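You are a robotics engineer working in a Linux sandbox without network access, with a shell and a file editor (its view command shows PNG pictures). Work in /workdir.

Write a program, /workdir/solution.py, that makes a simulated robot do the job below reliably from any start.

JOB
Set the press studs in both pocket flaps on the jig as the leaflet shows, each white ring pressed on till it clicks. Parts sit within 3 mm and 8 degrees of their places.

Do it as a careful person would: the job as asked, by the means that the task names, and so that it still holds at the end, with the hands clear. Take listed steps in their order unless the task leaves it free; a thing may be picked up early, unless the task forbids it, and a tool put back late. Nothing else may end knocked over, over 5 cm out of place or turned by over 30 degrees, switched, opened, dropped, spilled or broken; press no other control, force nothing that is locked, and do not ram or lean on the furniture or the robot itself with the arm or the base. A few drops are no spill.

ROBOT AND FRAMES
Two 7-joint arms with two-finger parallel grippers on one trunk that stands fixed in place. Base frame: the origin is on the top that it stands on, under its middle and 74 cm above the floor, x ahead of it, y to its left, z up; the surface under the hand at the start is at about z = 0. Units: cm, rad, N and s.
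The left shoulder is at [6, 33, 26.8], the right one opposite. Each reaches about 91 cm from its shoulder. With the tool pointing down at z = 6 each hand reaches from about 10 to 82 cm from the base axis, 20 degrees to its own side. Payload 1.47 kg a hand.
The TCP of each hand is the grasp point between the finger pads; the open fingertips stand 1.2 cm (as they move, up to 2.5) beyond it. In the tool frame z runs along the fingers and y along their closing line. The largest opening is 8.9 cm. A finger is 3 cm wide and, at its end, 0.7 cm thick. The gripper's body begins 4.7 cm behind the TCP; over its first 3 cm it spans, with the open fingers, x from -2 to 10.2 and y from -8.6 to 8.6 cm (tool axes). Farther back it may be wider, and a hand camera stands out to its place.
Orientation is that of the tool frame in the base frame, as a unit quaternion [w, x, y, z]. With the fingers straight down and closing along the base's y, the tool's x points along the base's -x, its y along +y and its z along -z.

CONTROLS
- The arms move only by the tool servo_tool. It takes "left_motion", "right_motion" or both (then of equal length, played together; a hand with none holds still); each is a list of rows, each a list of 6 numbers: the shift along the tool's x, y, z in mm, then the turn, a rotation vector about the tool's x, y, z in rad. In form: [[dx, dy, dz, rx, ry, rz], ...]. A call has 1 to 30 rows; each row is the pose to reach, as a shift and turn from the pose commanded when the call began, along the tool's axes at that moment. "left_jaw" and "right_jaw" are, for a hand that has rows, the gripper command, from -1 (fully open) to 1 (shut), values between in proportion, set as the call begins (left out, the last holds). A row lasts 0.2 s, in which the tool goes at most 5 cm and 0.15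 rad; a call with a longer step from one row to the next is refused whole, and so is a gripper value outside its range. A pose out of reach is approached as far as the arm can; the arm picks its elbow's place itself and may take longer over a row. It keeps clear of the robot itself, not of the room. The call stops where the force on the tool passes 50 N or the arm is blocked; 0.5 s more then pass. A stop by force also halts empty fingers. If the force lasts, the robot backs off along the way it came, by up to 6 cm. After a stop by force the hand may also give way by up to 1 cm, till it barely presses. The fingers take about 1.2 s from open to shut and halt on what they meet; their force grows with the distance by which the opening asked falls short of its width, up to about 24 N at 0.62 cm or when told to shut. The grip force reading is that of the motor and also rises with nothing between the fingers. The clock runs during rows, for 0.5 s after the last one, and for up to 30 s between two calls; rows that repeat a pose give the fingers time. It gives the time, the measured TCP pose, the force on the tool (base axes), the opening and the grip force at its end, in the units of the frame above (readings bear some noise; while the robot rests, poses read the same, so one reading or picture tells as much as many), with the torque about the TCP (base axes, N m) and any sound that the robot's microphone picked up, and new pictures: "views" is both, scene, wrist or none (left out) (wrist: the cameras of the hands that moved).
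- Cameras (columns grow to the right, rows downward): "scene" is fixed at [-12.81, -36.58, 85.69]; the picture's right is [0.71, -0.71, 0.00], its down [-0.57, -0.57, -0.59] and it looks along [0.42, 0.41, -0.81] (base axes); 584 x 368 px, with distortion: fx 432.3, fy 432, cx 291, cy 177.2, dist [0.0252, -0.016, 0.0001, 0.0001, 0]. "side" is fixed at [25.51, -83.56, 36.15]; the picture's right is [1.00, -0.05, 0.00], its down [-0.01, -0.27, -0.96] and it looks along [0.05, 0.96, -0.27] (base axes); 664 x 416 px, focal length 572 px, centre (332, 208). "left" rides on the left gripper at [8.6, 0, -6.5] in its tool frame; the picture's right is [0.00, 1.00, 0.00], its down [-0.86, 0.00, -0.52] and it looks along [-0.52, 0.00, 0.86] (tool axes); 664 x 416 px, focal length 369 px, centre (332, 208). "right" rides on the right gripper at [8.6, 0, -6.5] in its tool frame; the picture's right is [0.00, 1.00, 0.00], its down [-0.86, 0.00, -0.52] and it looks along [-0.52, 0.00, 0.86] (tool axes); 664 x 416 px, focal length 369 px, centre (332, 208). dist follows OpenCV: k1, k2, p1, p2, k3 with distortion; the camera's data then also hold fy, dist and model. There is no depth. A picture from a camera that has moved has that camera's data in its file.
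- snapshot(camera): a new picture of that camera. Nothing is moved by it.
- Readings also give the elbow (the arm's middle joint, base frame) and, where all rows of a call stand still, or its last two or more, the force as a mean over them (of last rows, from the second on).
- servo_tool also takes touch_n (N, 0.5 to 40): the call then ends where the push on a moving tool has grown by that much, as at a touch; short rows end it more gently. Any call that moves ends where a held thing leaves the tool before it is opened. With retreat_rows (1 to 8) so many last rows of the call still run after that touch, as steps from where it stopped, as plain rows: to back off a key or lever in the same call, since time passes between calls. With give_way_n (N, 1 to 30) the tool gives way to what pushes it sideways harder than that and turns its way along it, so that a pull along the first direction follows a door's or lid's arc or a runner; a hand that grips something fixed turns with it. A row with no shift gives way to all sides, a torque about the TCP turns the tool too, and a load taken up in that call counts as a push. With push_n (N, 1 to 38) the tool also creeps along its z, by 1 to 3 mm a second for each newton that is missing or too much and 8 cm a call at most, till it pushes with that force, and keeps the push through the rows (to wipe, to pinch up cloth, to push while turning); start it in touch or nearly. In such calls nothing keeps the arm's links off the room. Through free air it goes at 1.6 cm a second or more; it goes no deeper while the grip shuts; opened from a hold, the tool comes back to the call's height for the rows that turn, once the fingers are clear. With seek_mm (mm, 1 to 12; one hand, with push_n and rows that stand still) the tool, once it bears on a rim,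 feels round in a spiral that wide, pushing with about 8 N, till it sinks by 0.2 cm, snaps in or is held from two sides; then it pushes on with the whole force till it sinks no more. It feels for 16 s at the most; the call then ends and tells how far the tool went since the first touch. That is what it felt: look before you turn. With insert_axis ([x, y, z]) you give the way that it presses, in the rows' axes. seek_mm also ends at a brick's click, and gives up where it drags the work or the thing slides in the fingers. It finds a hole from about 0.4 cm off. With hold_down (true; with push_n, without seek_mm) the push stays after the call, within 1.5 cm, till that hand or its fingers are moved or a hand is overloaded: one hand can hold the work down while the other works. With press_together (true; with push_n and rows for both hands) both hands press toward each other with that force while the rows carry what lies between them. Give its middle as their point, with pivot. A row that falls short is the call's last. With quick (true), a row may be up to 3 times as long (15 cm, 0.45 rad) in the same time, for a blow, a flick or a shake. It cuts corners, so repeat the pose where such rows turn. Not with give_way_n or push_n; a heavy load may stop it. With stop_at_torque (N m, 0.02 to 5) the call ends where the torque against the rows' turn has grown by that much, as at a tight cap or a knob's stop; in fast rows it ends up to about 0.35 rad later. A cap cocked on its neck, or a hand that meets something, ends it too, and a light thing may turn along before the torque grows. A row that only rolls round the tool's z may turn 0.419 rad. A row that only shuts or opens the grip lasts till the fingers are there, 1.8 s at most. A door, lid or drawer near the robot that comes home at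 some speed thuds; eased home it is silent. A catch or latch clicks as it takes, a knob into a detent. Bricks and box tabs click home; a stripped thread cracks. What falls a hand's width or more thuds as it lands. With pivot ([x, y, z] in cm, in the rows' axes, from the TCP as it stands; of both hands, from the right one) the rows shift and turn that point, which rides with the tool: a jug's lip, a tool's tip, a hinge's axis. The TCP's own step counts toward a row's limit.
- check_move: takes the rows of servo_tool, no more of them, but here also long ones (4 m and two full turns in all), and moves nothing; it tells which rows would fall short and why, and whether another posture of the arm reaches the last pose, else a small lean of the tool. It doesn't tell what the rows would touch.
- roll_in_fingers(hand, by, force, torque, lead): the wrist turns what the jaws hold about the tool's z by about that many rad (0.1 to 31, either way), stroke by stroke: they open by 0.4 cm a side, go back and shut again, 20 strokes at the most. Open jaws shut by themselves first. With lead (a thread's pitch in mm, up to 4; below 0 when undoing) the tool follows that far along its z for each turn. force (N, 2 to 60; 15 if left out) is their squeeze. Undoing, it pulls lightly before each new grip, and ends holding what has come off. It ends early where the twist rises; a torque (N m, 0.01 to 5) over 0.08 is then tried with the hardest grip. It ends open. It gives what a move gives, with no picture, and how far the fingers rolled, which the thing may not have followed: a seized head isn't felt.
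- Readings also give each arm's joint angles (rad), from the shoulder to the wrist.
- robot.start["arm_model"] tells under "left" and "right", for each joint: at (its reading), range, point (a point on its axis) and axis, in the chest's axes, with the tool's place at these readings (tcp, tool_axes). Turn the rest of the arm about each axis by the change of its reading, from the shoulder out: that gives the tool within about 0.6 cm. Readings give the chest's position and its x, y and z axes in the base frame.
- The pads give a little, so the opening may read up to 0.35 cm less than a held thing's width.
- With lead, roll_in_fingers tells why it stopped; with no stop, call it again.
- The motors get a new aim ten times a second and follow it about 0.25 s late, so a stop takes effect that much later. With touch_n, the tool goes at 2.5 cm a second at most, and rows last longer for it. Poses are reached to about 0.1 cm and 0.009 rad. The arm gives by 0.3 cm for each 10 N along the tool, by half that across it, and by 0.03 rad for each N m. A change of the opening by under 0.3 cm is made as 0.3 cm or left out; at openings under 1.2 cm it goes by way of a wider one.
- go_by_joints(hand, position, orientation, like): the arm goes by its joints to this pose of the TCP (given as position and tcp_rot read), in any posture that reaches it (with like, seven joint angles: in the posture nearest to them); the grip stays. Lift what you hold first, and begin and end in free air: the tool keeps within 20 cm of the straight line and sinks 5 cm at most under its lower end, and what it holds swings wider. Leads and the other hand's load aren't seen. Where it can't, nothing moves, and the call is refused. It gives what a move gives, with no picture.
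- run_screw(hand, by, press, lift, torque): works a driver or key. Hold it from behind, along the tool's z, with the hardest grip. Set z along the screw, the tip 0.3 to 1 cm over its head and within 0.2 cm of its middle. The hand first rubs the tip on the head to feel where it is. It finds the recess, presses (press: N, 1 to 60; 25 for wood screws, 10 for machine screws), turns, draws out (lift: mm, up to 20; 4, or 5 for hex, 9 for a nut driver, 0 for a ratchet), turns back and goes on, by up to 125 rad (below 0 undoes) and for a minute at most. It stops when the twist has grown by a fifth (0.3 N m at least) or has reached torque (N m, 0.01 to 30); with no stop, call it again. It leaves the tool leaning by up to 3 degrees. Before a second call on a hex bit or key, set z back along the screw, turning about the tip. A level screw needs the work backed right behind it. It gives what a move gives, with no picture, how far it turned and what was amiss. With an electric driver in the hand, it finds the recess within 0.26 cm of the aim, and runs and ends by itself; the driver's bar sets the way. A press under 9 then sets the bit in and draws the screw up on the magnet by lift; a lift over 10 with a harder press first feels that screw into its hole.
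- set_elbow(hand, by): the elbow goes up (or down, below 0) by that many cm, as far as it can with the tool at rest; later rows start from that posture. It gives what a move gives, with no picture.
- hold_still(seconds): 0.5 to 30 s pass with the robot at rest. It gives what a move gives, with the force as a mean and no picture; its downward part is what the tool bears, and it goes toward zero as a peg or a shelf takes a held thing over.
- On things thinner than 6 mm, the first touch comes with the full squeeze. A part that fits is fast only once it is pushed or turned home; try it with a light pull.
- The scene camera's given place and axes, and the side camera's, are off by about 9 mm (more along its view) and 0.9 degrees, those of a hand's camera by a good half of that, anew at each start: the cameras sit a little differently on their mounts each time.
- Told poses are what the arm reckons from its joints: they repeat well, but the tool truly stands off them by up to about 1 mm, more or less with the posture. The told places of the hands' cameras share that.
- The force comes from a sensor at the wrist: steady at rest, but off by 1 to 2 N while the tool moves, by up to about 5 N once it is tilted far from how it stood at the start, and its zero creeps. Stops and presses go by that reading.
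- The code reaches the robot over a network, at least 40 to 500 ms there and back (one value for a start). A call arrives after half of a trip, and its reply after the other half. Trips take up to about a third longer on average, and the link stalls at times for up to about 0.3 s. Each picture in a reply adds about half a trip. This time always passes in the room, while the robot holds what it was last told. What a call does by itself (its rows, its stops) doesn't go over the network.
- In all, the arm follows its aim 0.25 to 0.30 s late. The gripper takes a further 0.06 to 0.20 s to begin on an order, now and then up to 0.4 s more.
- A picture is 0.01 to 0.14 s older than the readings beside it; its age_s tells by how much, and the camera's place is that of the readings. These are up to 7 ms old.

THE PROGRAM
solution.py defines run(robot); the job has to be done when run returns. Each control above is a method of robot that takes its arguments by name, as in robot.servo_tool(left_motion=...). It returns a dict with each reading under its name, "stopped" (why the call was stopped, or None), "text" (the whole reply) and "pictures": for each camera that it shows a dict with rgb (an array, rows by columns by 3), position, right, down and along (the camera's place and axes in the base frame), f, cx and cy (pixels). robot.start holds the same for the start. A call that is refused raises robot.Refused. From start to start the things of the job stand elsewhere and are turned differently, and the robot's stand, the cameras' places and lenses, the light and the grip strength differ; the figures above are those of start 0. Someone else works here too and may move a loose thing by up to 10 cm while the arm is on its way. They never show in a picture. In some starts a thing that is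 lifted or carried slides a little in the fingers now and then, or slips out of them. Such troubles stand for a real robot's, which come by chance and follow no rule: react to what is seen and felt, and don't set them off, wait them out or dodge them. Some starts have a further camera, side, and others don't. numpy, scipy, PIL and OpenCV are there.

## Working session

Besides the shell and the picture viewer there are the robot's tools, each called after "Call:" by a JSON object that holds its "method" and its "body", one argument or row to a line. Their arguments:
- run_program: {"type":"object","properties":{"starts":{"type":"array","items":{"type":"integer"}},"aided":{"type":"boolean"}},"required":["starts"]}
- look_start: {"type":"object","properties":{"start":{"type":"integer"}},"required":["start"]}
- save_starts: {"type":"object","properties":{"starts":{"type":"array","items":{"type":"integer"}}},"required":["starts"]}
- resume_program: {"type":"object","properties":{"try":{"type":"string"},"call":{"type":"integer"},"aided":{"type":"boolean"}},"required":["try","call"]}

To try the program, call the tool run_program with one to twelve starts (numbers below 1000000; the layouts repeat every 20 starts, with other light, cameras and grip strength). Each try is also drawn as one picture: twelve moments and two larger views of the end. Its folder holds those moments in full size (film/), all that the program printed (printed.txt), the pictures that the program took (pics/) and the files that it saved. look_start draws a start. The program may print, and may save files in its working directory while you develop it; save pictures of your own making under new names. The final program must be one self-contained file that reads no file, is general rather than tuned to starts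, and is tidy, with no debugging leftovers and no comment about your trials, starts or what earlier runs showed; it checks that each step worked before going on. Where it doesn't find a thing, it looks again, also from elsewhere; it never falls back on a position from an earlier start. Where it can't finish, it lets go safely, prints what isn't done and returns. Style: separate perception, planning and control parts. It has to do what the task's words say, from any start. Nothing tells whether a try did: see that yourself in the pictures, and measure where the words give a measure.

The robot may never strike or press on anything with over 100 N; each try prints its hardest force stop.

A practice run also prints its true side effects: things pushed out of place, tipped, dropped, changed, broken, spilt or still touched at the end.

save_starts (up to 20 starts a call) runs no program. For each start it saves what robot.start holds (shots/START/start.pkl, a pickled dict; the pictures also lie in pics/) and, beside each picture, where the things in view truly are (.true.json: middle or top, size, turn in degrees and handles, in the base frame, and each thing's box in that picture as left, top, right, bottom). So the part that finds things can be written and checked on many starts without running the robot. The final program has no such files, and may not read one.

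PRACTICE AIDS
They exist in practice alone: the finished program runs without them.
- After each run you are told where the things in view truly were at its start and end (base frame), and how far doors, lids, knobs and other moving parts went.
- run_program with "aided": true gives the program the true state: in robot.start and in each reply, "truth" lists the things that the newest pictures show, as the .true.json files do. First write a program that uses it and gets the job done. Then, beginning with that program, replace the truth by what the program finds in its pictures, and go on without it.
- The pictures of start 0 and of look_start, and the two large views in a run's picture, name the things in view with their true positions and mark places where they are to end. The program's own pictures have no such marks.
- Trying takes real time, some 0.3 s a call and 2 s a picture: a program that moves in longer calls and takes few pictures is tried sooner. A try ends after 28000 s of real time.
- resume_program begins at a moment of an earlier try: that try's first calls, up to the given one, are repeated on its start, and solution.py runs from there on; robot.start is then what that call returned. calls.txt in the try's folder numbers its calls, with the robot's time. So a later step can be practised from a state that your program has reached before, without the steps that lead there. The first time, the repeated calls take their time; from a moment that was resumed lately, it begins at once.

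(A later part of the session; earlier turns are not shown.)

```bash
cd /workdir; wc -l src/*; cat src/a_head.py src/b_model.py
```

```text
   90 src/a_head.py
   79 src/b_model.py
  302 src/c_perception.py
  283 src/d_planning.py
  128 src/e_control.py
  404 src/f_job.py
 1286 total
"""Sets the press studs in both pocket flaps: caps into the dies, flaps over the prongs, rings pressed on.

Lengths are in cm, angles in rad, forces in N. A pose is a 4 x 4 matrix in the base frame.
"""
import cv2
import numpy as np
from scipy.ndimage import gaussian_filter1d, map_coordinates
from scipy.spatial.transform import Rotation


# ======================================================================================================
# Geometry
# ======================================================================================================

def wrap(angle):
    return (angle + np.pi) % (2 * np.pi) - np.pi


def make_pose(position=(0, 0, 0), turn=(0, 0, 0)):
    pose = np.eye(4)
    pose[:3, :3] = Rotation.from_rotvec(turn).as_matrix()
    pose[:3, 3] = position
    return pose


def level_pose(position, yaw=0.0):
    return make_pose(position, (0, 0, yaw))


def pose_step(origin, pose):
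    """Shift and rotation vector that lead from origin to pose, in origin's axes."""
    step = np.linalg.solve(origin, pose)
    return np.r_[step[:3, 3], Rotation.from_matrix(step[:3, :3]).as_rotvec()]


def stepped(pose, step):
    return pose @ make_pose(step[:3], step[3:])


def apply(pose, points):
    return np.asarray(points, float) @ pose[:3, :3].T + pose[:3, 3]


def yaw_of(pose):
    """Turn about the vertical, read from the y axis so that a lean about that axis does not change it."""
    return np.arctan2(-pose[0, 1], pose[1, 1])


def tilt_of(pose):
    return np.arccos(np.clip(pose[2, 2], -1, 1))


def distance(a, b):
    """Distance seen from above."""
    return np.hypot(a[0] - b[0], a[1] - b[1])


def tool_pose(position, yaw, lean=0.0, bank=0.0):
    """Fingers down. At yaw 0 they close along y, the camera toward the robot; lean raises the camera's side."""
    return level_pose(position, yaw) @ make_pose(turn=(bank, 0, 0)) @ make_pose(turn=(0, np.pi + lean, 0))


def lean_of(tool):
    return np.arctan2(tool[2, 0], -tool[2, 2])


def bank_of(tool):
    return np.arcsin(tool[2, 1])


def shifted(pose, shift):
    return make_pose(shift) @ pose


def at_least(pose, height):
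    return shifted(pose, (0, 0, max(height - pose[2, 3], 0)))


def box(xs, ys, zs):
    return np.array([(x, y, z) for x in xs for y in ys for z in zs], float)


def circle(radius, z, centre=(0, 0), corners=36):
    angles = np.arange(corners) * 2 * np.pi / corners
    return np.c_[centre[0] + radius * np.cos(angles), centre[1] + radius * np.sin(angles), np.full(corners, z)]


def lathe(*profile):
    return np.vstack([circle(radius, z) for radius, z in profile])


# ======================================================================================================
# The things, by their dimensions
# ======================================================================================================

FULL_OPENING = 8.89

# The jig's frame lies on the bench under the middle of its plate, x pointing from the dies to their stops.
BOARD_TOP, PLATE_TOP, DIE_TOP = 0.9, 2.3, 3.5
DIE_ROWS = (3.2, -5.2)
HOLE_SPAN = 3.2
DIES = [(x, y) for x in DIE_ROWS for y in (HOLE_SPAN, -HOLE_SPAN)]
FLAP_RAILS = [(11, 19), (11, -19)]

# A cap's frame lies in the middle of its head, z along the prong. A ring's lies in its middle, z toward the
# grooved face. A flap's lies in its middle, x toward the straight edge.
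CAP_RADIUS, CAP_BOTTOM, CAP_FACE, CAP_TIP, PRONG_RADIUS = 0.99, -0.25, 0.08, 1.15, 0.24
RING_RADIUS, RING_HALF = 0.945, 0.39
FLAP_HALF_WIDTH, FLAP_HALF_LENGTH, FLAP_HALF, FLAP_HOLES = 2.935, 6.72, 0.12, -1.215
FLAP_CORNERS = [(x, side * y) for side in (1, -1)
                for x, y in ((FLAP_HALF_WIDTH, FLAP_HALF_LENGTH), (-0.165, FLAP_HALF_LENGTH), (-FLAP_HALF_WIDTH, 3.81))]

UNDERSIDE = {'cap': -CAP_BOTTOM, 'ring': RING_HALF, 'flap': FLAP_HALF}
SEAT_HEIGHT = {'cap': 3.55, 'ring': 4.28, 'flap': 3.74}


class Outline:
    """Convex solids whose common outline shows as a step in a colour channel.

    Polarity is +1 where the channel is higher outside, -1 where it is higher inside, 0 where it may be either.
    """

    def __init__(self, solids, channel, polarity):
        self.solids, self.channel, self.polarity = solids, channel, polarity


def rest_solids(x, y):
    ys = np.sign(y) * np.array([3.0, 6.38])
    return [box((x + 2.79, x + 4.32), ys, (PLATE_TOP, 3.58)), box((x + 4.32, x + 4.78), ys, (PLATE_TOP, 4.1))]


def prong_solid(foot):
    return lathe((PRONG_RADIUS, foot), (PRONG_RADIUS, 0.85), (0.1, CAP_TIP))


SHAPES = {
    'jig': ([Outline(rest_solids(*die), 'light', 1) for die in DIES]
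            + [Outline([circle(1.3, DIE_TOP, die)], 'light', 0) for die in DIES]),
    'cap': [Outline([lathe((0.3, CAP_BOTTOM), (0.7, -0.19), (CAP_RADIUS, -0.08), (CAP_RADIUS, CAP_FACE)),
                     prong_solid(CAP_FACE)], 'blue', -1)],
    'prong': [Outline([prong_solid(0.3)], 'blue', -1)],
    'ring': [Outline([lathe((RING_RADIUS, -RING_HALF), (RING_RADIUS, 0.31), (0.87, RING_HALF))], 'light', 0),
             Outline([circle(0.69, RING_HALF)], 'light', 1),
             Outline([circle(0.40, 0.28)], 'light', -1),
             Outline([circle(0.275, 0.28)], 'light', 1)],
    'flap': ([Outline([np.array([(x, y, z) for x, y in FLAP_CORNERS for z in (-FLAP_HALF, FLAP_HALF)])], 'red', -1)]
             + [Outline([circle(0.24, 0, (FLAP_HOLES, y))], 'red', 1) for y in (HOLE_SPAN, -HOLE_SPAN)]),
}


def fingertip_reach(opening):
    """How far the fingertips stand beyond the TCP."""
    return np.interp(opening, [0, 0.8, 2, 3.1, 4.4, 5.8, 7.3, 8.9], [2.43, 2.49, 2.5, 2.45, 2.35, 2.13, 1.76, 1.23])


class Body:
    """A thing at a pose. Slack tells how far the pose may be off, along and about its own axes."""

    def __init__(self, kind, pose, slack=(0, 0, 0, 0, 0, 0), support=0.0):
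        self.kind, self.pose, self.slack, self.support = kind, pose, np.array(slack, float), support

    @property
    def position(self):
        return self.pose[:3, 3]

    @property
    def solids(self):
        return [apply(self.pose, solid) for solid in SHAPES[self.kind][0].solids]
```

```bash
cd /workdir; cat src/c_perception.py
```

```text
# ======================================================================================================
# Perception
# ======================================================================================================

MOUNT_SLACK = np.array([0.5, 0.5, 0.8, 0.01, 0.01, 0.01])
JIG_SLACK = (1, 1, 0, 0, 0, 0.1)
CLEAR_STEP = 0.03
FLAP_RED = 0.75
LIKELY_TILTS = {'cap': np.radians([0, 38, 131]), 'ring': np.radians([0, 30])}


class View:
    """A hand camera's picture. Mount is that camera's correction, shared by all of its pictures."""

    def __init__(self, picture, mount, tool, opening):
        self.mount, self.tool = mount, tool
        axes = Rotation.from_matrix(np.transpose([picture['right'], picture['down'], picture['along']]))
        self.told = make_pose(picture['position'], axes.as_rotvec())
        self.focal, self.centre = picture['f'], np.array([picture['cx'], picture['cy']]) - 0.5
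        self.clear = self._beside_fingers(picture['rgb'].shape[:2], opening)
        self.channels = self._channels(picture['rgb'].astype(np.float32), self.clear > 0)

    @staticmethod
    def _channels(rgb, clear):
        """Redness with the flap's stitches closed, blueness up to that of a cap, and lightness."""
        red = np.log((rgb[..., 0] + 8) / (rgb[..., 1] + 8))
        red = cv2.morphologyEx(red, cv2.MORPH_CLOSE, cv2.getStructuringElement(cv2.MORPH_ELLIPSE, (7, 7)))
        red -= np.median(red[clear])
        balanced = rgb / np.median(rgb[clear & (red < FLAP_RED / 2)], axis=0)
        blue = np.log(balanced + 0.3) @ np.float32([-0.75, -0.75, 1.5])
        return {'red': red, 'blue': np.minimum(blue, 0.5), 'light': balanced.mean(axis=2)}

    def _beside_fingers(self, shape, opening):
        mask = np.ones(shape, np.uint8)
        tip = fingertip_reach(opening)
        for side in (-1, 1):
            inner = side * opening / 2
            for part in (box((-1.65, 1.65), (inner - side * 0.2, inner + side * 1.0), (-2, tip + 0.2)),
                         box((-1.8, 1.8), (inner, inner + side * 2.6), (-3, tip - 2.3))):
                cv2.fillConvexPoly(mask, cv2.convexHull(self.project(apply(self.tool, part)).astype(np.int32)), 0)
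        mask[:4], mask[-4:], mask[:, :4], mask[:, -4:] = 0, 0, 0, 0
        return mask

    @property
    def camera(self):
        return stepped(self.told, self.mount)

    def project(self, points):
        camera = self.camera
        local = (points - camera[:3, 3]) @ camera[:3, :3]
        return self.centre + self.focal * local[..., :2] / np.maximum(local[..., 2:], 0.5)

    def at_height(self, pixels, z):
        """The points at that height which these pixels show."""
        camera = self.camera
        flat = (np.asarray(pixels, float) - self.centre) / self.focal
        rays = np.concatenate([flat, np.ones_like(flat[..., :1])], axis=-1) @ camera[:3, :3].T
        return camera[:3, 3] + rays * (z - camera[2, 3]) / np.minimum(rays[..., 2:], -0.05)

    def sample(self, image, pixels):
        return map_coordinates(image, [pixels[..., 1], pixels[..., 0]], order=1, mode='nearest')

    def shows(self, pixels):
        return self.sample(self.clear.astype(np.float32), pixels) > 0.99


class TopView:
    """A view redrawn as seen from straight above, true to scale at one height."""

    def __init__(self, view, z, scale):
        rows, columns = view.clear.shape
        corners = view.at_height([(0, 0), (columns, 0), (0, rows), (columns, rows)], z)[:, :2]
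        span = 1.3 * (view.camera[2, 3] - z)
        low = np.maximum(corners.min(axis=0), view.camera[:2, 3] - span)
        high = np.minimum(corners.max(axis=0), view.camera[:2, 3] + span)
        xs, ys = np.meshgrid(np.arange(low[0], high[0], 1 / scale), np.arange(low[1], high[1], 1 / scale))
        self.points = np.stack([xs, ys, np.full_like(xs, z)], axis=-1)
        pixels = view.project(self.points)
        blur = max(0.5 * view.focal / (view.camera[2, 3] - z) / scale, 0.3)
        light = view.sample(cv2.GaussianBlur(view.channels['light'], (0, 0), blur), pixels)
        self.shown = view.shows(pixels)
        self.light = np.where(self.shown, light, 1).astype(np.float32)

    def match(self, template):
        """How well a template, centred on each point, correlates with the picture."""
        half = len(template) // 2
        padded = cv2.copyMakeBorder(self.light, half, half, half, half, cv2.BORDER_CONSTANT, value=1)
        return cv2.matchTemplate(padded, template.astype(np.float32), cv2.TM_CCOEFF_NORMED)


def spot_jig(view):
    """The empty jig's rough pose from the dark pattern of its rests, or None."""
    scale, half = 4, 36
    top = TopView(view, 3.6, scale)
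    best_score, best_pose = 0.5, None
    for yaw in np.radians(np.arange(-45, 46, 3)):
        template = np.ones((2 * half + 1, 2 * half + 1), np.float32)
        for die in DIES:
            corners = apply(level_pose((0, 0, 0), yaw), np.vstack(rest_solids(*die)))[:, :2] * scale + half
            cv2.fillConvexPoly(template, cv2.convexHull(np.round(corners * 16).astype(np.int32)), 0, shift=4)
        _, score, _, (column, row) = cv2.minMaxLoc(top.match(cv2.GaussianBlur(template, (0, 0), 1)))
        if score > best_score:
            best_score, best_pose = score, level_pose(top.points[row, column] * [1, 1, 0], yaw)
    if best_pose is None:
        return None
    rests = view.project(apply(best_pose, [rest_solids(*die)[0].mean(axis=0) for die in DIES]))
    return best_pose if view.shows(rests).all() and view.sample(view.channels['light'], rests).max() < 0.85 else None


def blobs(view, channel, level, z):
    """The rims of a colour's patches, as points at that height."""
    mask = (cv2.GaussianBlur(view.channels[channel], (0, 0), 1) > level) & (view.clear > 0)
    mask = cv2.morphologyEx(mask.astype(np.uint8), cv2.MORPH_CLOSE, np.ones((5, 5), np.uint8))
    contours = cv2.findContours(mask, cv2.RETR_EXTERNAL, cv2.CHAIN_APPROX_NONE)[0]
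    return [view.at_height(contour[:, 0], z)[:, :2].astype(np.float32) for contour in contours if len(contour) >= 12]


def spot_caps(view, z):
    """Blue patches of a cap's size. The lower level catches a cap that glare has made pale."""
    caps = []
    for level, least_area in ((0.27, 0.6), (0.17, 1.5)):
        for rim in blobs(view, 'blue', level, z):
            moments = cv2.moments(rim)
            if least_area < moments['m00'] < 5.5 and np.ptp(rim, axis=0).max() < 3.6:
                middle = (moments['m10'] / moments['m00'], moments['m01'] / moments['m00'], z)
                if nearest(caps, middle, 1.5) is None:
                    caps.append(Body('cap', level_pose(middle)))
    return caps


def spot_flaps(view, z):
    """Large red patches; their support is the share of a flap that they cover."""
    flaps = []
    for rim in blobs(view, 'red', FLAP_RED, z):
        share = cv2.contourArea(rim) / 71
        if 0.2 < share < 1.4:
            middle, size, angle = cv2.minAreaRect(rim)
            yaw = np.radians(angle) + (np.pi / 2 if size[0] > size[1] else 0)
            flaps.append(Body('flap', level_pose((*middle, z), yaw), support=share))
    return flaps


def spot_rings(view, z):
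    """Rings by their concentric bands; their support is the likeness."""
    scale, half = 12, 14
    top = TopView(view, z + RING_HALF, scale)
    radius = np.hypot(*np.mgrid[-half:half + 1, -half:half + 1]) / scale
    template = np.select([radius < 0.27, radius < 0.42, radius < 0.69, radius < 0.96], [0.1, 0.9, 0.65, 1.0], 0.45)
    score = top.match(cv2.GaussianBlur(template, (0, 0), 0.8)) * top.shown
    peaks = (score == cv2.dilate(score, np.ones((15, 15), np.uint8))) & (score > 0.55)
    return [Body('ring', level_pose(point - [0, 0, RING_HALF]), support=likeness)
            for point, likeness in zip(top.points[peaks], score[peaks])]


SPOTTERS = {'cap': spot_caps, 'flap': spot_flaps, 'ring': spot_rings}


def nearest(bodies, place, within):
    bodies = [body for body in bodies if distance(body.position, place) < within]
    return min(bodies, key=lambda body: distance(body.position, place), default=None)


def inside(pixels, hull, margin):
    """Which pixels lie within a convex hull, as OpenCV orders it, grown by a margin."""
    edges = np.roll(hull, -1, axis=0) - hull
    normals = edges[:, ::-1] * [1, -1] / np.maximum(np.linalg.norm(edges, axis=1, keepdims=True), 1e-9)
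    return (np.einsum('pek,ek->pe', pixels[:, None] - hull, normals) < margin).all(axis=1)


def hull_of(pixels):
    return cv2.convexHull(pixels.astype(np.float32), returnPoints=False)[:, 0]


def outline_points(view, pose, outline, covers):
    """Evenly spread points on the visible part of an outline: in the body's frame, as pixels, and their normals."""
    corners = [view.project(apply(pose, solid)) for solid in outline.solids]
    loops = [hull_of(pixels) for pixels in corners]
    hulls = [pixels[loop] for pixels, loop in zip(corners, loops)]
    parts = []
    for solid, loop, hull in zip(outline.solids, loops, hulls):
        edges = np.roll(hull, -1, axis=0) - hull
        lengths = np.maximum(np.linalg.norm(edges, axis=1), 1e-9)
        ends = np.cumsum(lengths)
        along = np.arange(1, ends[-1], max(2.5, ends[-1] / 150))
        k = np.searchsorted(ends, along)
        share = 1 - (ends[k] - along) / lengths[k]
        points = solid[loop[k]] + share[:, None] * (solid[np.roll(loop, -1)[k]] - solid[loop[k]])
        pixels = view.project(apply(pose, points))
        normals = edges[k, ::-1] * [1, -1] / lengths[k, None]
        keep = view.shows(pixels) & ((lengths[k] < 12) | (np.minimum(share, 1 - share) * lengths[k] > 3))
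        for other in [h for h in hulls if h is not hull] + covers:
            keep &= ~inside(pixels + normals, other, 1.0)
        parts.append((points[keep], pixels[keep], normals[keep]))
    return [np.concatenate(column) for column in zip(*parts)]


def find_steps(view, outline, pixels, normals, reach):
    """Along each normal, the offset and the strength of the clearest step within reach pixels."""
    offsets = np.arange(-reach - 1, reach + 1.01, 0.25)
    sideways = normals[:, None, None, ::-1] * [1, -1] * np.array([-1, 0, 1])[:, None]
    grid = pixels[:, None, None] + normals[:, None, None] * offsets[:, None, None] + sideways
    profiles = view.sample(view.channels[outline.channel], grid).mean(axis=2)
    slopes = 4 * gaussian_filter1d(profiles, 2.5, axis=1, order=1, mode='nearest')
    slopes = slopes * outline.polarity if outline.polarity else np.abs(slopes)
    slopes *= view.shows(grid[:, :, 1])
    peak = np.argmax((slopes * (1 - 0.4 * (offsets / (reach + 1)) ** 2))[:, 4:-4], axis=1) + 4
    before, top, after = (slopes[np.arange(len(peak)), peak + shift] for shift in (-1, 0, 1))
    fine = np.clip(0.5 * (before - after) / np.minimum(before - 2 * top + after, -1e-9), -1, 1)
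    return offsets[peak] + 0.25 * fine, top


def match_edges(view, body, covers, reach):
    """Pairs the body's outline with steps in the picture: points, where they are seen, normals, strengths."""
    hulls = [pixels[hull_of(pixels)] for pixels in map(view.project, covers)]
    parts = []
    for outline in SHAPES[body.kind]:
        if outline.polarity or reach <= 4:
            points, pixels, normals = outline_points(view, body.pose, outline, hulls)
            if body.kind == 'jig':
                bare = view.sample(view.channels['red'], pixels) < FLAP_RED / 2
                points, pixels, normals = points[bare], pixels[bare], normals[bare]
            offsets, strengths = find_steps(view, outline, pixels, normals, reach)
            parts.append((points, pixels + offsets[:, None] * normals, normals, strengths))
    return [np.concatenate(column) for column in zip(*parts)]


def fit(bodies, views, reaches, covers=(), mount=None):
    """Moves the bodies, and the mount if given, till their outlines lie on the edges in the views.

    Bodies come from the lowest to the highest: each may be hidden by the later ones and by the covers.
    Each body's support becomes the share of its visible outline that lies on an edge.
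    """
    guesses = [body.pose for body in bodies]
    slack = np.concatenate([body.slack for body in bodies] + [MOUNT_SLACK * (mount is not None)])
    free = np.flatnonzero(slack)
    state = np.zeros(len(slack))
    if mount is not None:
        state[-6:] = mount

    def misses(state, matches):
        for k, (body, guess) in enumerate(zip(bodies, guesses)):
            body.pose = stepped(guess, state[6 * k:6 * k + 6])
        if mount is not None:
            mount[:] = state[-6:]
        return [((view.project(apply(body.pose, points)) - seen) * normals).sum(axis=1)
                for view, body, points, seen, normals, _ in matches]

    for reach in reaches:
        matches = []
        for k, body in enumerate(bodies):
            above = [solid for other in bodies[k + 1:] + list(covers) for solid in other.solids]
            matches += [(view, body, *match_edges(view, body, above, reach)) for view in views]
        trust = np.clip(np.concatenate([match[-1] for match in matches]) / CLEAR_STEP - 0.5, 0, 1)
        for _ in range(3):
            miss = np.concatenate(misses(state, matches))
            nudges = 1e-3 * np.diag(slack)[free]
            slopes = np.array([np.concatenate(misses(state + nudge, matches)) - miss for nudge in nudges]) * 1e3
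            weights = 0.25 * trust / (1 + (miss / max(0.6, reach / 3)) ** 2)
            pull = (slopes * weights) @ miss + state[free] / slack[free]
            state[free] -= slack[free] * np.linalg.solve((slopes * weights) @ slopes.T + np.eye(len(free)), pull)
        final = misses(state, matches)
    for body in bodies:
        hits = np.concatenate([(np.abs(miss) < 1) & (match[-1] > CLEAR_STEP)
                               for miss, match in zip(final, matches) if match[1] is body])
        body.support = hits.sum() / max(len(hits), 12)


def crossing(rays):
    """The point nearest to rays that are given as an origin and one more point."""
    matrix, total = np.zeros((3, 3)), np.zeros(3)
    for origin, point in rays:
        direction = (point - origin) / np.linalg.norm(point - origin)
        across = np.eye(3) - np.outer(direction, direction)
        matrix, total = matrix + across, total + across @ origin
    return np.linalg.solve(matrix, total)


def measure(spots, views):
    """The pose of a loose thing that was spotted in each of the views; None if no pose explains them."""
    kind = spots[0].kind
    if kind == 'flap':
        pose = max(spots, key=lambda spot: spot.support).pose
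        bodies = [Body(kind, pose @ level_pose((0, 0, 0), yaw), (1, 1, 1, 0.1, 0.1, 0.2)) for yaw in (0, np.pi)]
        reaches = (30, 20, 12, 7, 4, 2)
    else:
        middle = crossing([(view.camera[:3, 3], spot.position) for view, spot in zip(views, spots)])
        bodies = [Body(kind, level_pose(middle, yaw) @ make_pose(turn=(0, tilt, 0)), (0.5, 0.5, 0.5, 0.3, 0.3, 0))
                  for tilt in LIKELY_TILTS[kind] for yaw in np.arange(8 if tilt else 1) * np.pi / 4]
        reaches = (7, 4, 3, 2)
    for body in bodies:
        fit([body], views, reaches)
    best = max(bodies, key=lambda body: body.support - 0.03 * tilt_of(body.pose) - (tilt_of(body.pose) > 2.6))
    return best if best.support > 0.6 else None


def refind(kind, pose, views, slack, reach=6, covers=()):
    """The thing as it is seen at about that pose."""
    body = Body(kind, pose, slack)
    fit([body], views, (reach, (reach + 2) // 2, 3, 2), covers)
    return body
```

```bash
cd /workdir; cat src/d_planning.py src/e_control.py
```

```text
# ======================================================================================================
# Planning
# ======================================================================================================

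SIDES = {'right': -1, 'left': 1}
EASY_ROLL, MOST_ROLL = 2.2, 2.75
CARRY_HEIGHT = 9.0
SURVEY_HEIGHT, SURVEY_LEAN = 26.0, 0.54
UPRIGHT = np.radians(12)
MOST_RELEASE_LEAN = np.radians(57)

# Where the camera looks straight down from (x, y, tool yaw): over the bench, and in the jig's frame.
BENCH_STATIONS = [(37, -5, 0), (37, -20, 0), (32, 8, -1.0), (45, -5, -2.6), (27, -12, 0), (27, 10, -1.6)]
JIG_STATIONS = [(10, 0, 0), (-7, 0, 0), (0, 20, -1.6), (12, 0, -2.6), (5, -20, 0), (-8, 15, -2.4), (-6, -14, -1.6),
                (15, 18, -1.6), (15, -18, -1.6)]
# Views of the jig (turn from its front, offset of the TCP beyond it, height).
CALIBRATION_VIEWS = [(2.6, 0, 15), (2.6, 5, 10), (1.3, 3, 11), (0, 5, 10), (0, 0, 16)]
INSPECTION_VIEWS = [(0, 1.5, 15), (1.3, 1.5, 15)]


def shoulder(side):
    return np.array([6.0, 33.0 * SIDES[side]])


def bearing(side, position):
    x, y = np.asarray(position)[:2] - shoulder(side)
    return np.arctan2(y, x)


def wrist_roll(side, position, yaw):
    """About the last joint's angle. It ends at pi, where the camera points at the arm's own shoulder."""
    return wrap(SIDES[side] * (yaw - bearing(side, position)) - np.pi)


def yaw_for_roll(side, position, roll):
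    return bearing(side, position) + SIDES[side] * (roll + np.pi)


def easy_yaw(side, position, yaw):
    roll = wrist_roll(side, position, yaw)
    return yaw if abs(roll) < EASY_ROLL else yaw_for_roll(side, position, -EASY_ROLL)


def upright_joints(side, tool):
    position = tool[:3, 3]
    return [float(-SIDES[side] * bearing(side, position)), 0, 0, 2.2, 0, 0.9,
            float(wrist_roll(side, position, yaw_of(tool)))]


def sides_for(place):
    """The arms in the order in which to try them there."""
    return sorted(SIDES, key=lambda side: not 19.8 < distance(place, shoulder(side)) < 70.5)


def arc_path(side, start, goal, last_joint):
    """A way round the shoulder that keeps the last joint in its range: a function on 0..1, its length, its turn."""
    def polar(tool):
        position = tool[:3, 3]
        return np.array([distance(position, shoulder(side)), bearing(side, position), position[2],
                         wrist_roll(side, position, yaw_of(tool)), lean_of(tool), bank_of(tool)])

    first = polar(start)
    first[3] = last_joint + wrap(first[3] - last_joint)
    change = polar(goal) - first

    def path(share):
        radius, angle, z, roll, lean, bank = first + share * change
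        position = np.r_[shoulder(side) + radius * np.array([np.cos(angle), np.sin(angle)]), z]
        return tool_pose(position, yaw_for_roll(side, position, roll), lean, bank)

    length = np.linalg.norm([change[0], (first[0] + max(change[0], 0)) * change[1], change[2]])
    return path, length, np.linalg.norm([change[1] + SIDES[side] * change[3], change[4], change[5]])


def view_pose(side, place, yaw, beyond, height, lean=0.0):
    """The tool at that height and so far beyond the place, as seen from its camera."""
    position = np.r_[place[:2], height]
    for _ in range(3):
        yaw = easy_yaw(side, position, yaw)
        position = np.array([place[0] + beyond * np.cos(yaw), place[1] + beyond * np.sin(yaw), height])
    return tool_pose(position, yaw, lean)


def survey_pose(side, place, yaw):
    return view_pose(side, place, -SIDES[side] * yaw, 4.0, SURVEY_HEIGHT, SURVEY_LEAN)


def park_pose(side):
    return tool_pose((38, 27 * SIDES[side], 50), SIDES[side])


def gripper_points(*openings):
    """Points on the fingers at each opening, and on the hand, its camera and the wrist, in the tool's frame."""
    across = np.linspace(-1.5, 1.5, 7)
    parts = [box(np.linspace(-2, 10.2, 5), np.linspace(0, 8.6, 4), (-4.7, -7.7)), box((11.5,), (0, 3), (-6.5, -10))]
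    for opening in openings:
        tip, inner = fingertip_reach(opening), opening / 2
        parts += [box(across, (inner, inner + 0.35, inner + 0.7), (tip,)), box(across, (inner + 0.8,), (tip - 1.2,)),
                  box(across, (inner + 1.4,), (tip - 2.4,)), box((-1.8, 0, 1.8), (inner + 2.6,), (-1.5,))]
    half = np.vstack(parts)
    return np.vstack([half, half * [1, -1, 1]] + [circle(5.5, z, corners=12) for z in (-9, -15, -21, -27)])


class Site:
    """What stands on the bench, as upright blocks with rounded corners."""

    # In the jig's frame: x, y, half length, half width, radius around that, top.
    FIXED = ([(5, 0, 16, 30, 0, BOARD_TOP), (0, 0, 7.9, 7.6, 0.8, PLATE_TOP)]
             + [(x, y, 0, 0, 1.3, DIE_TOP) for x, y in DIES]
             + [(x + 3.55, np.sign(y) * 4.69, 0.77, 1.69, 0, 3.58) for x, y in DIES]
             + [(x + 4.55, np.sign(y) * 4.69, 0.23, 1.69, 0, 4.15) for x, y in DIES]
             + [(x, y, 0, 0, 0.8, 1.7) for x in (-5.5, 0.5) for y in (15.5, 21.5)]
             + [(x, y, 0, 0, 0.6, 1.5) for x in (-5.5, 0.5) for y in (-15.5, -21.5)]
             + [(x + 0.6, y + end, 2.3, 0.6, 0, 2.3) for x, y in FLAP_RAILS for end in (-4.7, 4.7)])
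    # In the base frame: the trunk's foot, its bracket and its pole, which leans back, and the arms' columns.
    ROBOT = ([(0, 0, 0, 0, 5, 8), (0, 0, 7.2, 3, 0, 11.3), (-1, 0, 0, 0, 3.2, 20), (-12, 0, 9, 0, 3, 90)]
             + [(*shoulder(side), 0, 0, 7, 30) for side in SIDES])
    # The leaflet leans back from behind the board.
    LEAFLET_FOOT, LEAFLET_SLOPE, LEAFLET_HALF_WIDTH = 22.3, 0.73, 27
    LOOSE = {'cap': (0, 0, 1.1, CAP_TIP), 'ring': (0, 0, 1.1, RING_HALF),
             'flap': (FLAP_HALF_WIDTH, FLAP_HALF_LENGTH, 0.1, FLAP_HALF)}

    def __init__(self, jig, things=()):
        self.jig = jig
        blocks = [(*apply(jig, (x, y, 0))[:2], yaw_of(jig), *size) for x, y, *size in self.FIXED]
        blocks += [(x, y, 0, *size) for x, y, *size in self.ROBOT]
        for thing in things:
            *size, top = self.LOOSE[thing.kind]
            blocks.append((*thing.position[:2], yaw_of(thing.pose), *size, thing.position[2] + top))
        self.blocks = np.array(blocks, float).T

    def _beside(self, points):
        """How far each point is from each block, seen from above."""
        x, y, yaw, half_length, half_width, radius, _ = self.blocks
        dx, dy = points[:, :1] - x, points[:, 1:2] - y
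        along = np.abs(dx * np.cos(yaw) + dy * np.sin(yaw)) - half_length
        across = np.abs(dy * np.cos(yaw) - dx * np.sin(yaw)) - half_width
        return np.hypot(np.maximum(along, 0), np.maximum(across, 0)) - radius

    def _before_leaflet(self, points):
        x, y, z = apply(np.linalg.inv(self.jig), points).T
        return np.maximum(0.8 * (self.LEAFLET_FOOT + self.LEAFLET_SLOPE * z - x), np.abs(y) - self.LEAFLET_HALF_WIDTH)

    def height(self, points):
        return np.where(self._beside(np.atleast_2d(points)) <= 0, self.blocks[6], 0).max(axis=1)

    def clearance(self, points):
        gaps = np.maximum(self._beside(points), points[:, 2:] - self.blocks[6])
        return min(gaps.min(), points[:, 2].min(), self._before_leaflet(points).min())

    def may_hold(self, place):
        """Whether a loose thing can lie there: not where the leaflet's drawings or the robot are."""
        ground = np.array([[place[0], place[1], 0.0]])
        return self._before_leaflet(ground)[0] > 0 and self.height(ground)[0] < 7

    def free_places(self, near, radius=3.0):
        """Flat, empty places on and before the board, the nearest first."""
        grid = apply(self.jig, box(np.arange(-17, 18, 1.5), np.arange(-26, 27, 1.5), (0,)))
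        patch = np.vstack([circle(radius * share, 0, corners=16) for share in (0.3, 0.65, 1)])
        heights = self.height((grid[:, None] + patch).reshape(-1, 3)).reshape(len(grid), -1)
        grid[:, 2] = heights.max(axis=1)
        flat = grid[(np.ptp(heights, axis=1) == 0) & (grid[:, 2] <= BOARD_TOP)]
        return sorted(flat, key=lambda place: distance(place, near))


class Grasp:
    """The tool's pose, the opening to come with, the one to ask for, and the width of what is then held."""

    def __init__(self, tool, opening, squeeze, width, cost):
        self.tool, self.opening, self.squeeze, self.width, self.cost = tool, opening, squeeze, width, cost


def pinch(point, yaw, lean, ahead, depth, width, bank=0.0):
    """The tool pose that has the point between its pads, so far toward the camera and so far in from the tips."""
    return tool_pose(point, yaw, lean, bank) @ make_pose((-ahead, 0, depth - fingertip_reach(width)))


ALL_YAWS = np.radians(np.arange(-180, 180, 10))


def prong_grasps(cap):
    """Pinches on the prong, off centre so that the camera still sees the head."""
    width = 2 * PRONG_RADIUS
    return [Grasp(pinch(apply(cap.pose, (0, 0, 0.6)), yaw, 0, ahead, depth, width), opening, 0, width, cost)
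            for ahead, depth, opening, cost in ((0.8, 0.37, 1.6, 0), (1.05, 0.3, 1.3, 2), (0.3, 0.3, 1.3, 4))
            for yaw in ALL_YAWS]


def wall_grasps(ring):
    width = 2 * RING_RADIUS
    return [Grasp(pinch(ring.position, yaw, 0, ahead, depth, width), opening, 0, width, cost)
            for ahead, depth, opening, cost in ((0, 0.17, 3.0, 0), (0.7, 0.1, 2.5, 3), (0, 0, 2.5, 4))
            for yaw in ALL_YAWS]


def edge_grasps(flap):
    """Light pinches across the flap's width."""
    width = 2 * FLAP_HALF_WIDTH
    tools = [flap.pose @ tool_pose((0, 0, 0), yaw) for yaw in (-np.pi / 2, np.pi / 2)]
    return [Grasp(pinch(flap.position, yaw_of(tool), lean_of(tool), ahead, depth, width, bank_of(tool)),
                  opening, width - 0.23, width, cost + 2 * abs(ahead))
            for depth, opening, cost in ((0.55, 7.2, 0), (0.3, 6.6, 2), (0.03, 6.6, 5))
            for ahead in (0, 1, -1, 2, -2) for tool in tools]


def rim_grasps(thing):
    """Pinches on the level diameter of a tilted cap or ring, about which the hand can then right it."""
    width = 2 * (CAP_RADIUS if thing.kind == 'cap' else RING_RADIUS)
    facing = np.arctan2(thing.pose[1, 2], thing.pose[0, 2])
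    if tilt_of(thing.pose) < np.radians(55):
        ways = [(yaw, 0, ahead, cost) for yaw in (facing, facing + np.pi)
                for ahead, cost in ((0, 0), (0.6, 0.3), (-0.6, 0.3), (1.0, 1), (-1.0, 1))]
    else:
        ways = [(facing + np.pi, np.radians(lean), ahead, cost)
                for lean, ahead, cost in ((-15, -0.1, 0), (-15, 0.4, 1), (-12, -0.5, 1), (-15, 1.0, 3), (-8, -1.0, 4))]
    return [Grasp(pinch(thing.position, yaw + skew, lean, ahead, depth, width), opening, 0, width, cost + 8 * abs(skew))
            for yaw, lean, ahead, cost in ways for skew in (0, 0.15, -0.15, 0.3, -0.3)
            for depth, opening in ((0.35, 2.8), (0.22, 2.6))]


def is_upright(thing):
    return thing.kind == 'flap' or tilt_of(thing.pose) < UPRIGHT


def turning_cost(side, tool, now):
    """Grows with the wrist's way to this pose and near its end stop; infinite beyond it."""
    roll = wrist_roll(side, tool[:3, 3], yaw_of(tool))
    if abs(roll) > MOST_ROLL:
        return np.inf
    return abs(roll - wrist_roll(side, now[:3, 3], yaw_of(now))) + 4 * max(abs(roll) - EASY_ROLL, 0)


def ranked(costs, choices):
    return [choices[k] for k in np.argsort(costs, kind='stable') if np.isfinite(costs[k])]


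def plan_grasps(site, side, now, thing):
    """The ways to take the thing that touch nothing else, the best first."""
    by_kind = {'cap': prong_grasps, 'ring': wall_grasps, 'flap': edge_grasps}
    grasps = by_kind[thing.kind](thing) if is_upright(thing) else rim_grasps(thing)
    costs = []
    for grasp in grasps:
        points = gripper_points(grasp.opening, (grasp.opening + grasp.width) / 2, grasp.width)
        gap = site.clearance(apply(grasp.tool, points))
        crowding = 20 * max(0.35 - gap, 0) if gap > 0.03 else np.inf
        costs.append(grasp.cost + crowding + turning_cost(side, grasp.tool, now))
    return ranked(costs, grasps)


def plan_looks(site, side, now, place, height, opening, taken):
    """Poses over the place whose cameras stand well apart from the views taken, the nearest first."""
    tools = [tool_pose((place[0], place[1], place[2] + height), yaw) for yaw in ALL_YAWS]
    points = gripper_points(opening)
    return ranked([turning_cost(side, tool, now)
                   if site.clearance(apply(tool, points)) > 1 and all(
                       abs(wrap(yaw_of(tool) - yaw_of(view.tool))) > 0.75 for view in taken) else np.inf
                   for tool in tools], tools)


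def tool_for(pose, grip):
    """The tool pose that brings a thing, held at grip in the tool's frame, to that pose."""
    return pose @ np.linalg.inv(grip)


def plan_set_downs(site, side, now, kind, grip, opening):
    """Tool poses from which a held cap or ring drops onto a free place as upright as the hand can turn it."""
    axis = grip[:3, 2]
    lean = np.clip(wrap(np.arctan2(axis[0], -axis[2]) + np.radians(30)) - np.radians(30), 0, None)
    lean = min(lean, MOST_RELEASE_LEAN) if abs(axis[0]) > 0.8 or axis[2] > 0 else 0.0
    points = np.vstack([gripper_points(opening), *Body(kind, grip).solids])
    tools, costs = [], []
    for place in [p for p in site.free_places(now[:3, 3]) if 24 < distance(p, shoulder(side)) < 64][:60:2]:
        for yaw in ALL_YAWS[::2]:
            tool = tool_pose(place, yaw, lean) @ make_pose(-grip[:3, 3])
            tool[2, 3] += place[2] + 0.12 - apply(tool, points)[:, 2].min()
            hand = apply(tool, points)
            if site.clearance(hand) > 0.1 and site.clearance(hand[points[:, 2] < -4]) > 1.2:
                outward = lean * abs(wrist_roll(side, place, yaw))
                tools.append(tool)
                costs.append(0.1 * distance(place, now[:3, 3]) + turning_cost(side, tool, now) + 3 * outward)
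    return ranked(costs, tools)


# ======================================================================================================
# Control
# ======================================================================================================

class Setback(Exception):
    """A step did not work out; the job looks at how things stand and tries again."""


class Arm:
    """One arm with its gripper and camera."""

    ROW_TURN = 0.13
    LEG_ROWS = 17
    GIVE = 0.038  # how far the commanded pose runs ahead of the tool for each newton

    def __init__(self, robot, side):
        self.robot, self.side = robot, side
        self.reply = robot.start
        self.aim = self.pose
        self.mount = np.zeros(6)
        self.calibrated = False

    def read(self, name):
        return self.reply[f'{self.side}_{name}']

    @property
    def pose(self):
        w, x, y, z = self.read('tcp_rot')
        return make_pose(self.read('position'), Rotation.from_quat([x, y, z, w]).as_rotvec())

    @property
    def opening(self):
        return self.read('opening')

    @property
    def twisted(self):
        return abs(self.read('joint angles')[2]) > 0.6

    def _rows(self, poses):
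        rows, last_turn = [], np.zeros(3)
        for pose in poses:
            shift, turn = np.split(pose_step(self.aim, pose), 2)
            if turn @ last_turn < -1:
                turn = turn * (1 - 2 * np.pi / np.linalg.norm(turn))
            rows.append([*(10 * shift).tolist(), *turn.tolist()])
            last_turn = turn
        return rows

    def _servo(self, poses, opening=None, **options):
        """Plays poses as rows. Rows count from the commanded pose, which is tracked against the readings."""
        options[f'{self.side}_motion'] = self._rows(poses)
        if opening is not None:
            options[f'{self.side}_jaw'] = float(np.clip(1 - 2 * opening / FULL_OPENING, -1, 1))
        self.reply = self.robot.servo_tool(**options)
        miss = pose_step(poses[-1], self.pose)
        shift, turn = np.linalg.norm(miss[:3]), np.linalg.norm(miss[3:])
        lost = self.reply['stopped'] or shift > 0.2 or turn > 0.02
        self.aim = self.pose if lost else stepped(poses[-1], 0.4 * miss)
        return not self.reply['stopped'] and shift < 0.8 and turn < 0.06

    def _path(self, goal):
        return arc_path(self.side, self.aim, goal, self.read('joint angles')[6])

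    def move(self, goal, opening=None, row_step=4.0):
        """Moves through free air, starting and ending gently."""
        path, length, turn = self._path(goal)
        if length < 0.15 and turn < 0.02 and (opening is None or abs(opening - self.opening) < 0.3):
            return
        rows = max(length / row_step, turn / self.ROW_TURN, 0.5)
        legs = int(np.ceil(rows / self.LEG_ROWS))
        for leg in range(legs):
            t = np.linspace(0, 1, int(np.ceil(1.5 * rows / legs)) + 2)[1:]
            poses = [path((leg + s) / legs) for s in t * t * (3 - 2 * t)]
            if not self._servo(poses + poses[-1:], opening):
                raise Setback(self.reply['stopped'] or 'a pose was out of reach')

    def move_by_joints(self, goal):
        """Moves in the upright posture, with the elbow in the plane of shoulder and hand."""
        x, y, z, w = Rotation.from_matrix(goal[:3, :3]).as_quat().tolist()
        try:
            self.reply = self.robot.go_by_joints(hand=self.side, position=goal[:3, 3].tolist(),
                                                 orientation=[w, x, y, z], like=upright_joints(self.side, goal))
        except self.robot.Refused:
            self.move(goal)
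        else:
            self.aim = self.pose

    def reaches(self, *goals):
        """Whether the arm can go to the first goal and from there straight to the others."""
        path, _, _ = self._path(goals[0])
        rows = self._rows([path(s) for s in np.linspace(0.1, 1, 10)] + list(goals[1:]))
        try:
            return 'every row is in reach' in self.robot.check_move(**{f'{self.side}_motion': rows})['text']
        except self.robot.Refused:
            return False

    def feel(self, goal, force, row_step=0.1):
        """Goes straight toward goal and stops at a touch; tells whether there was one."""
        step = pose_step(self.aim, goal)
        count = int(np.clip(np.ceil(np.linalg.norm(step[:3]) / row_step), 1, 29))
        poses = [stepped(self.aim, step * (k + 1) / count) for k in range(count)]
        self._servo(poses + poses[-1:], touch_n=force)
        return bool(self.reply['stopped'])

    def press(self, *forces):
        """Pushes down with one force after the other till something clicks, and eases off; tells whether it did."""
        for force in forces:
            self._servo([self.aim] * 3, push_n=force)
            clicked = 'snap' in str(self.reply.get('heard'))
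            if clicked:
                break
        self.aim = shifted(self.pose, (0, 0, -self.GIVE * self.read('contact_force')[2]))
        self._servo([self.pose] * 3)
        return clicked

    def set_fingers(self, opening):
        self._servo([self.aim], opening)

    def rise(self, height):
        """Goes straight up to that height, if below it."""
        if self.aim[2, 3] < height - 0.1:
            self.move(at_least(self.aim, height), row_step=1.5)

    def look(self):
        picture = self.robot.snapshot(camera=self.side)['pictures'][self.side]
        return View(picture, self.mount, self.pose, self.opening)
```

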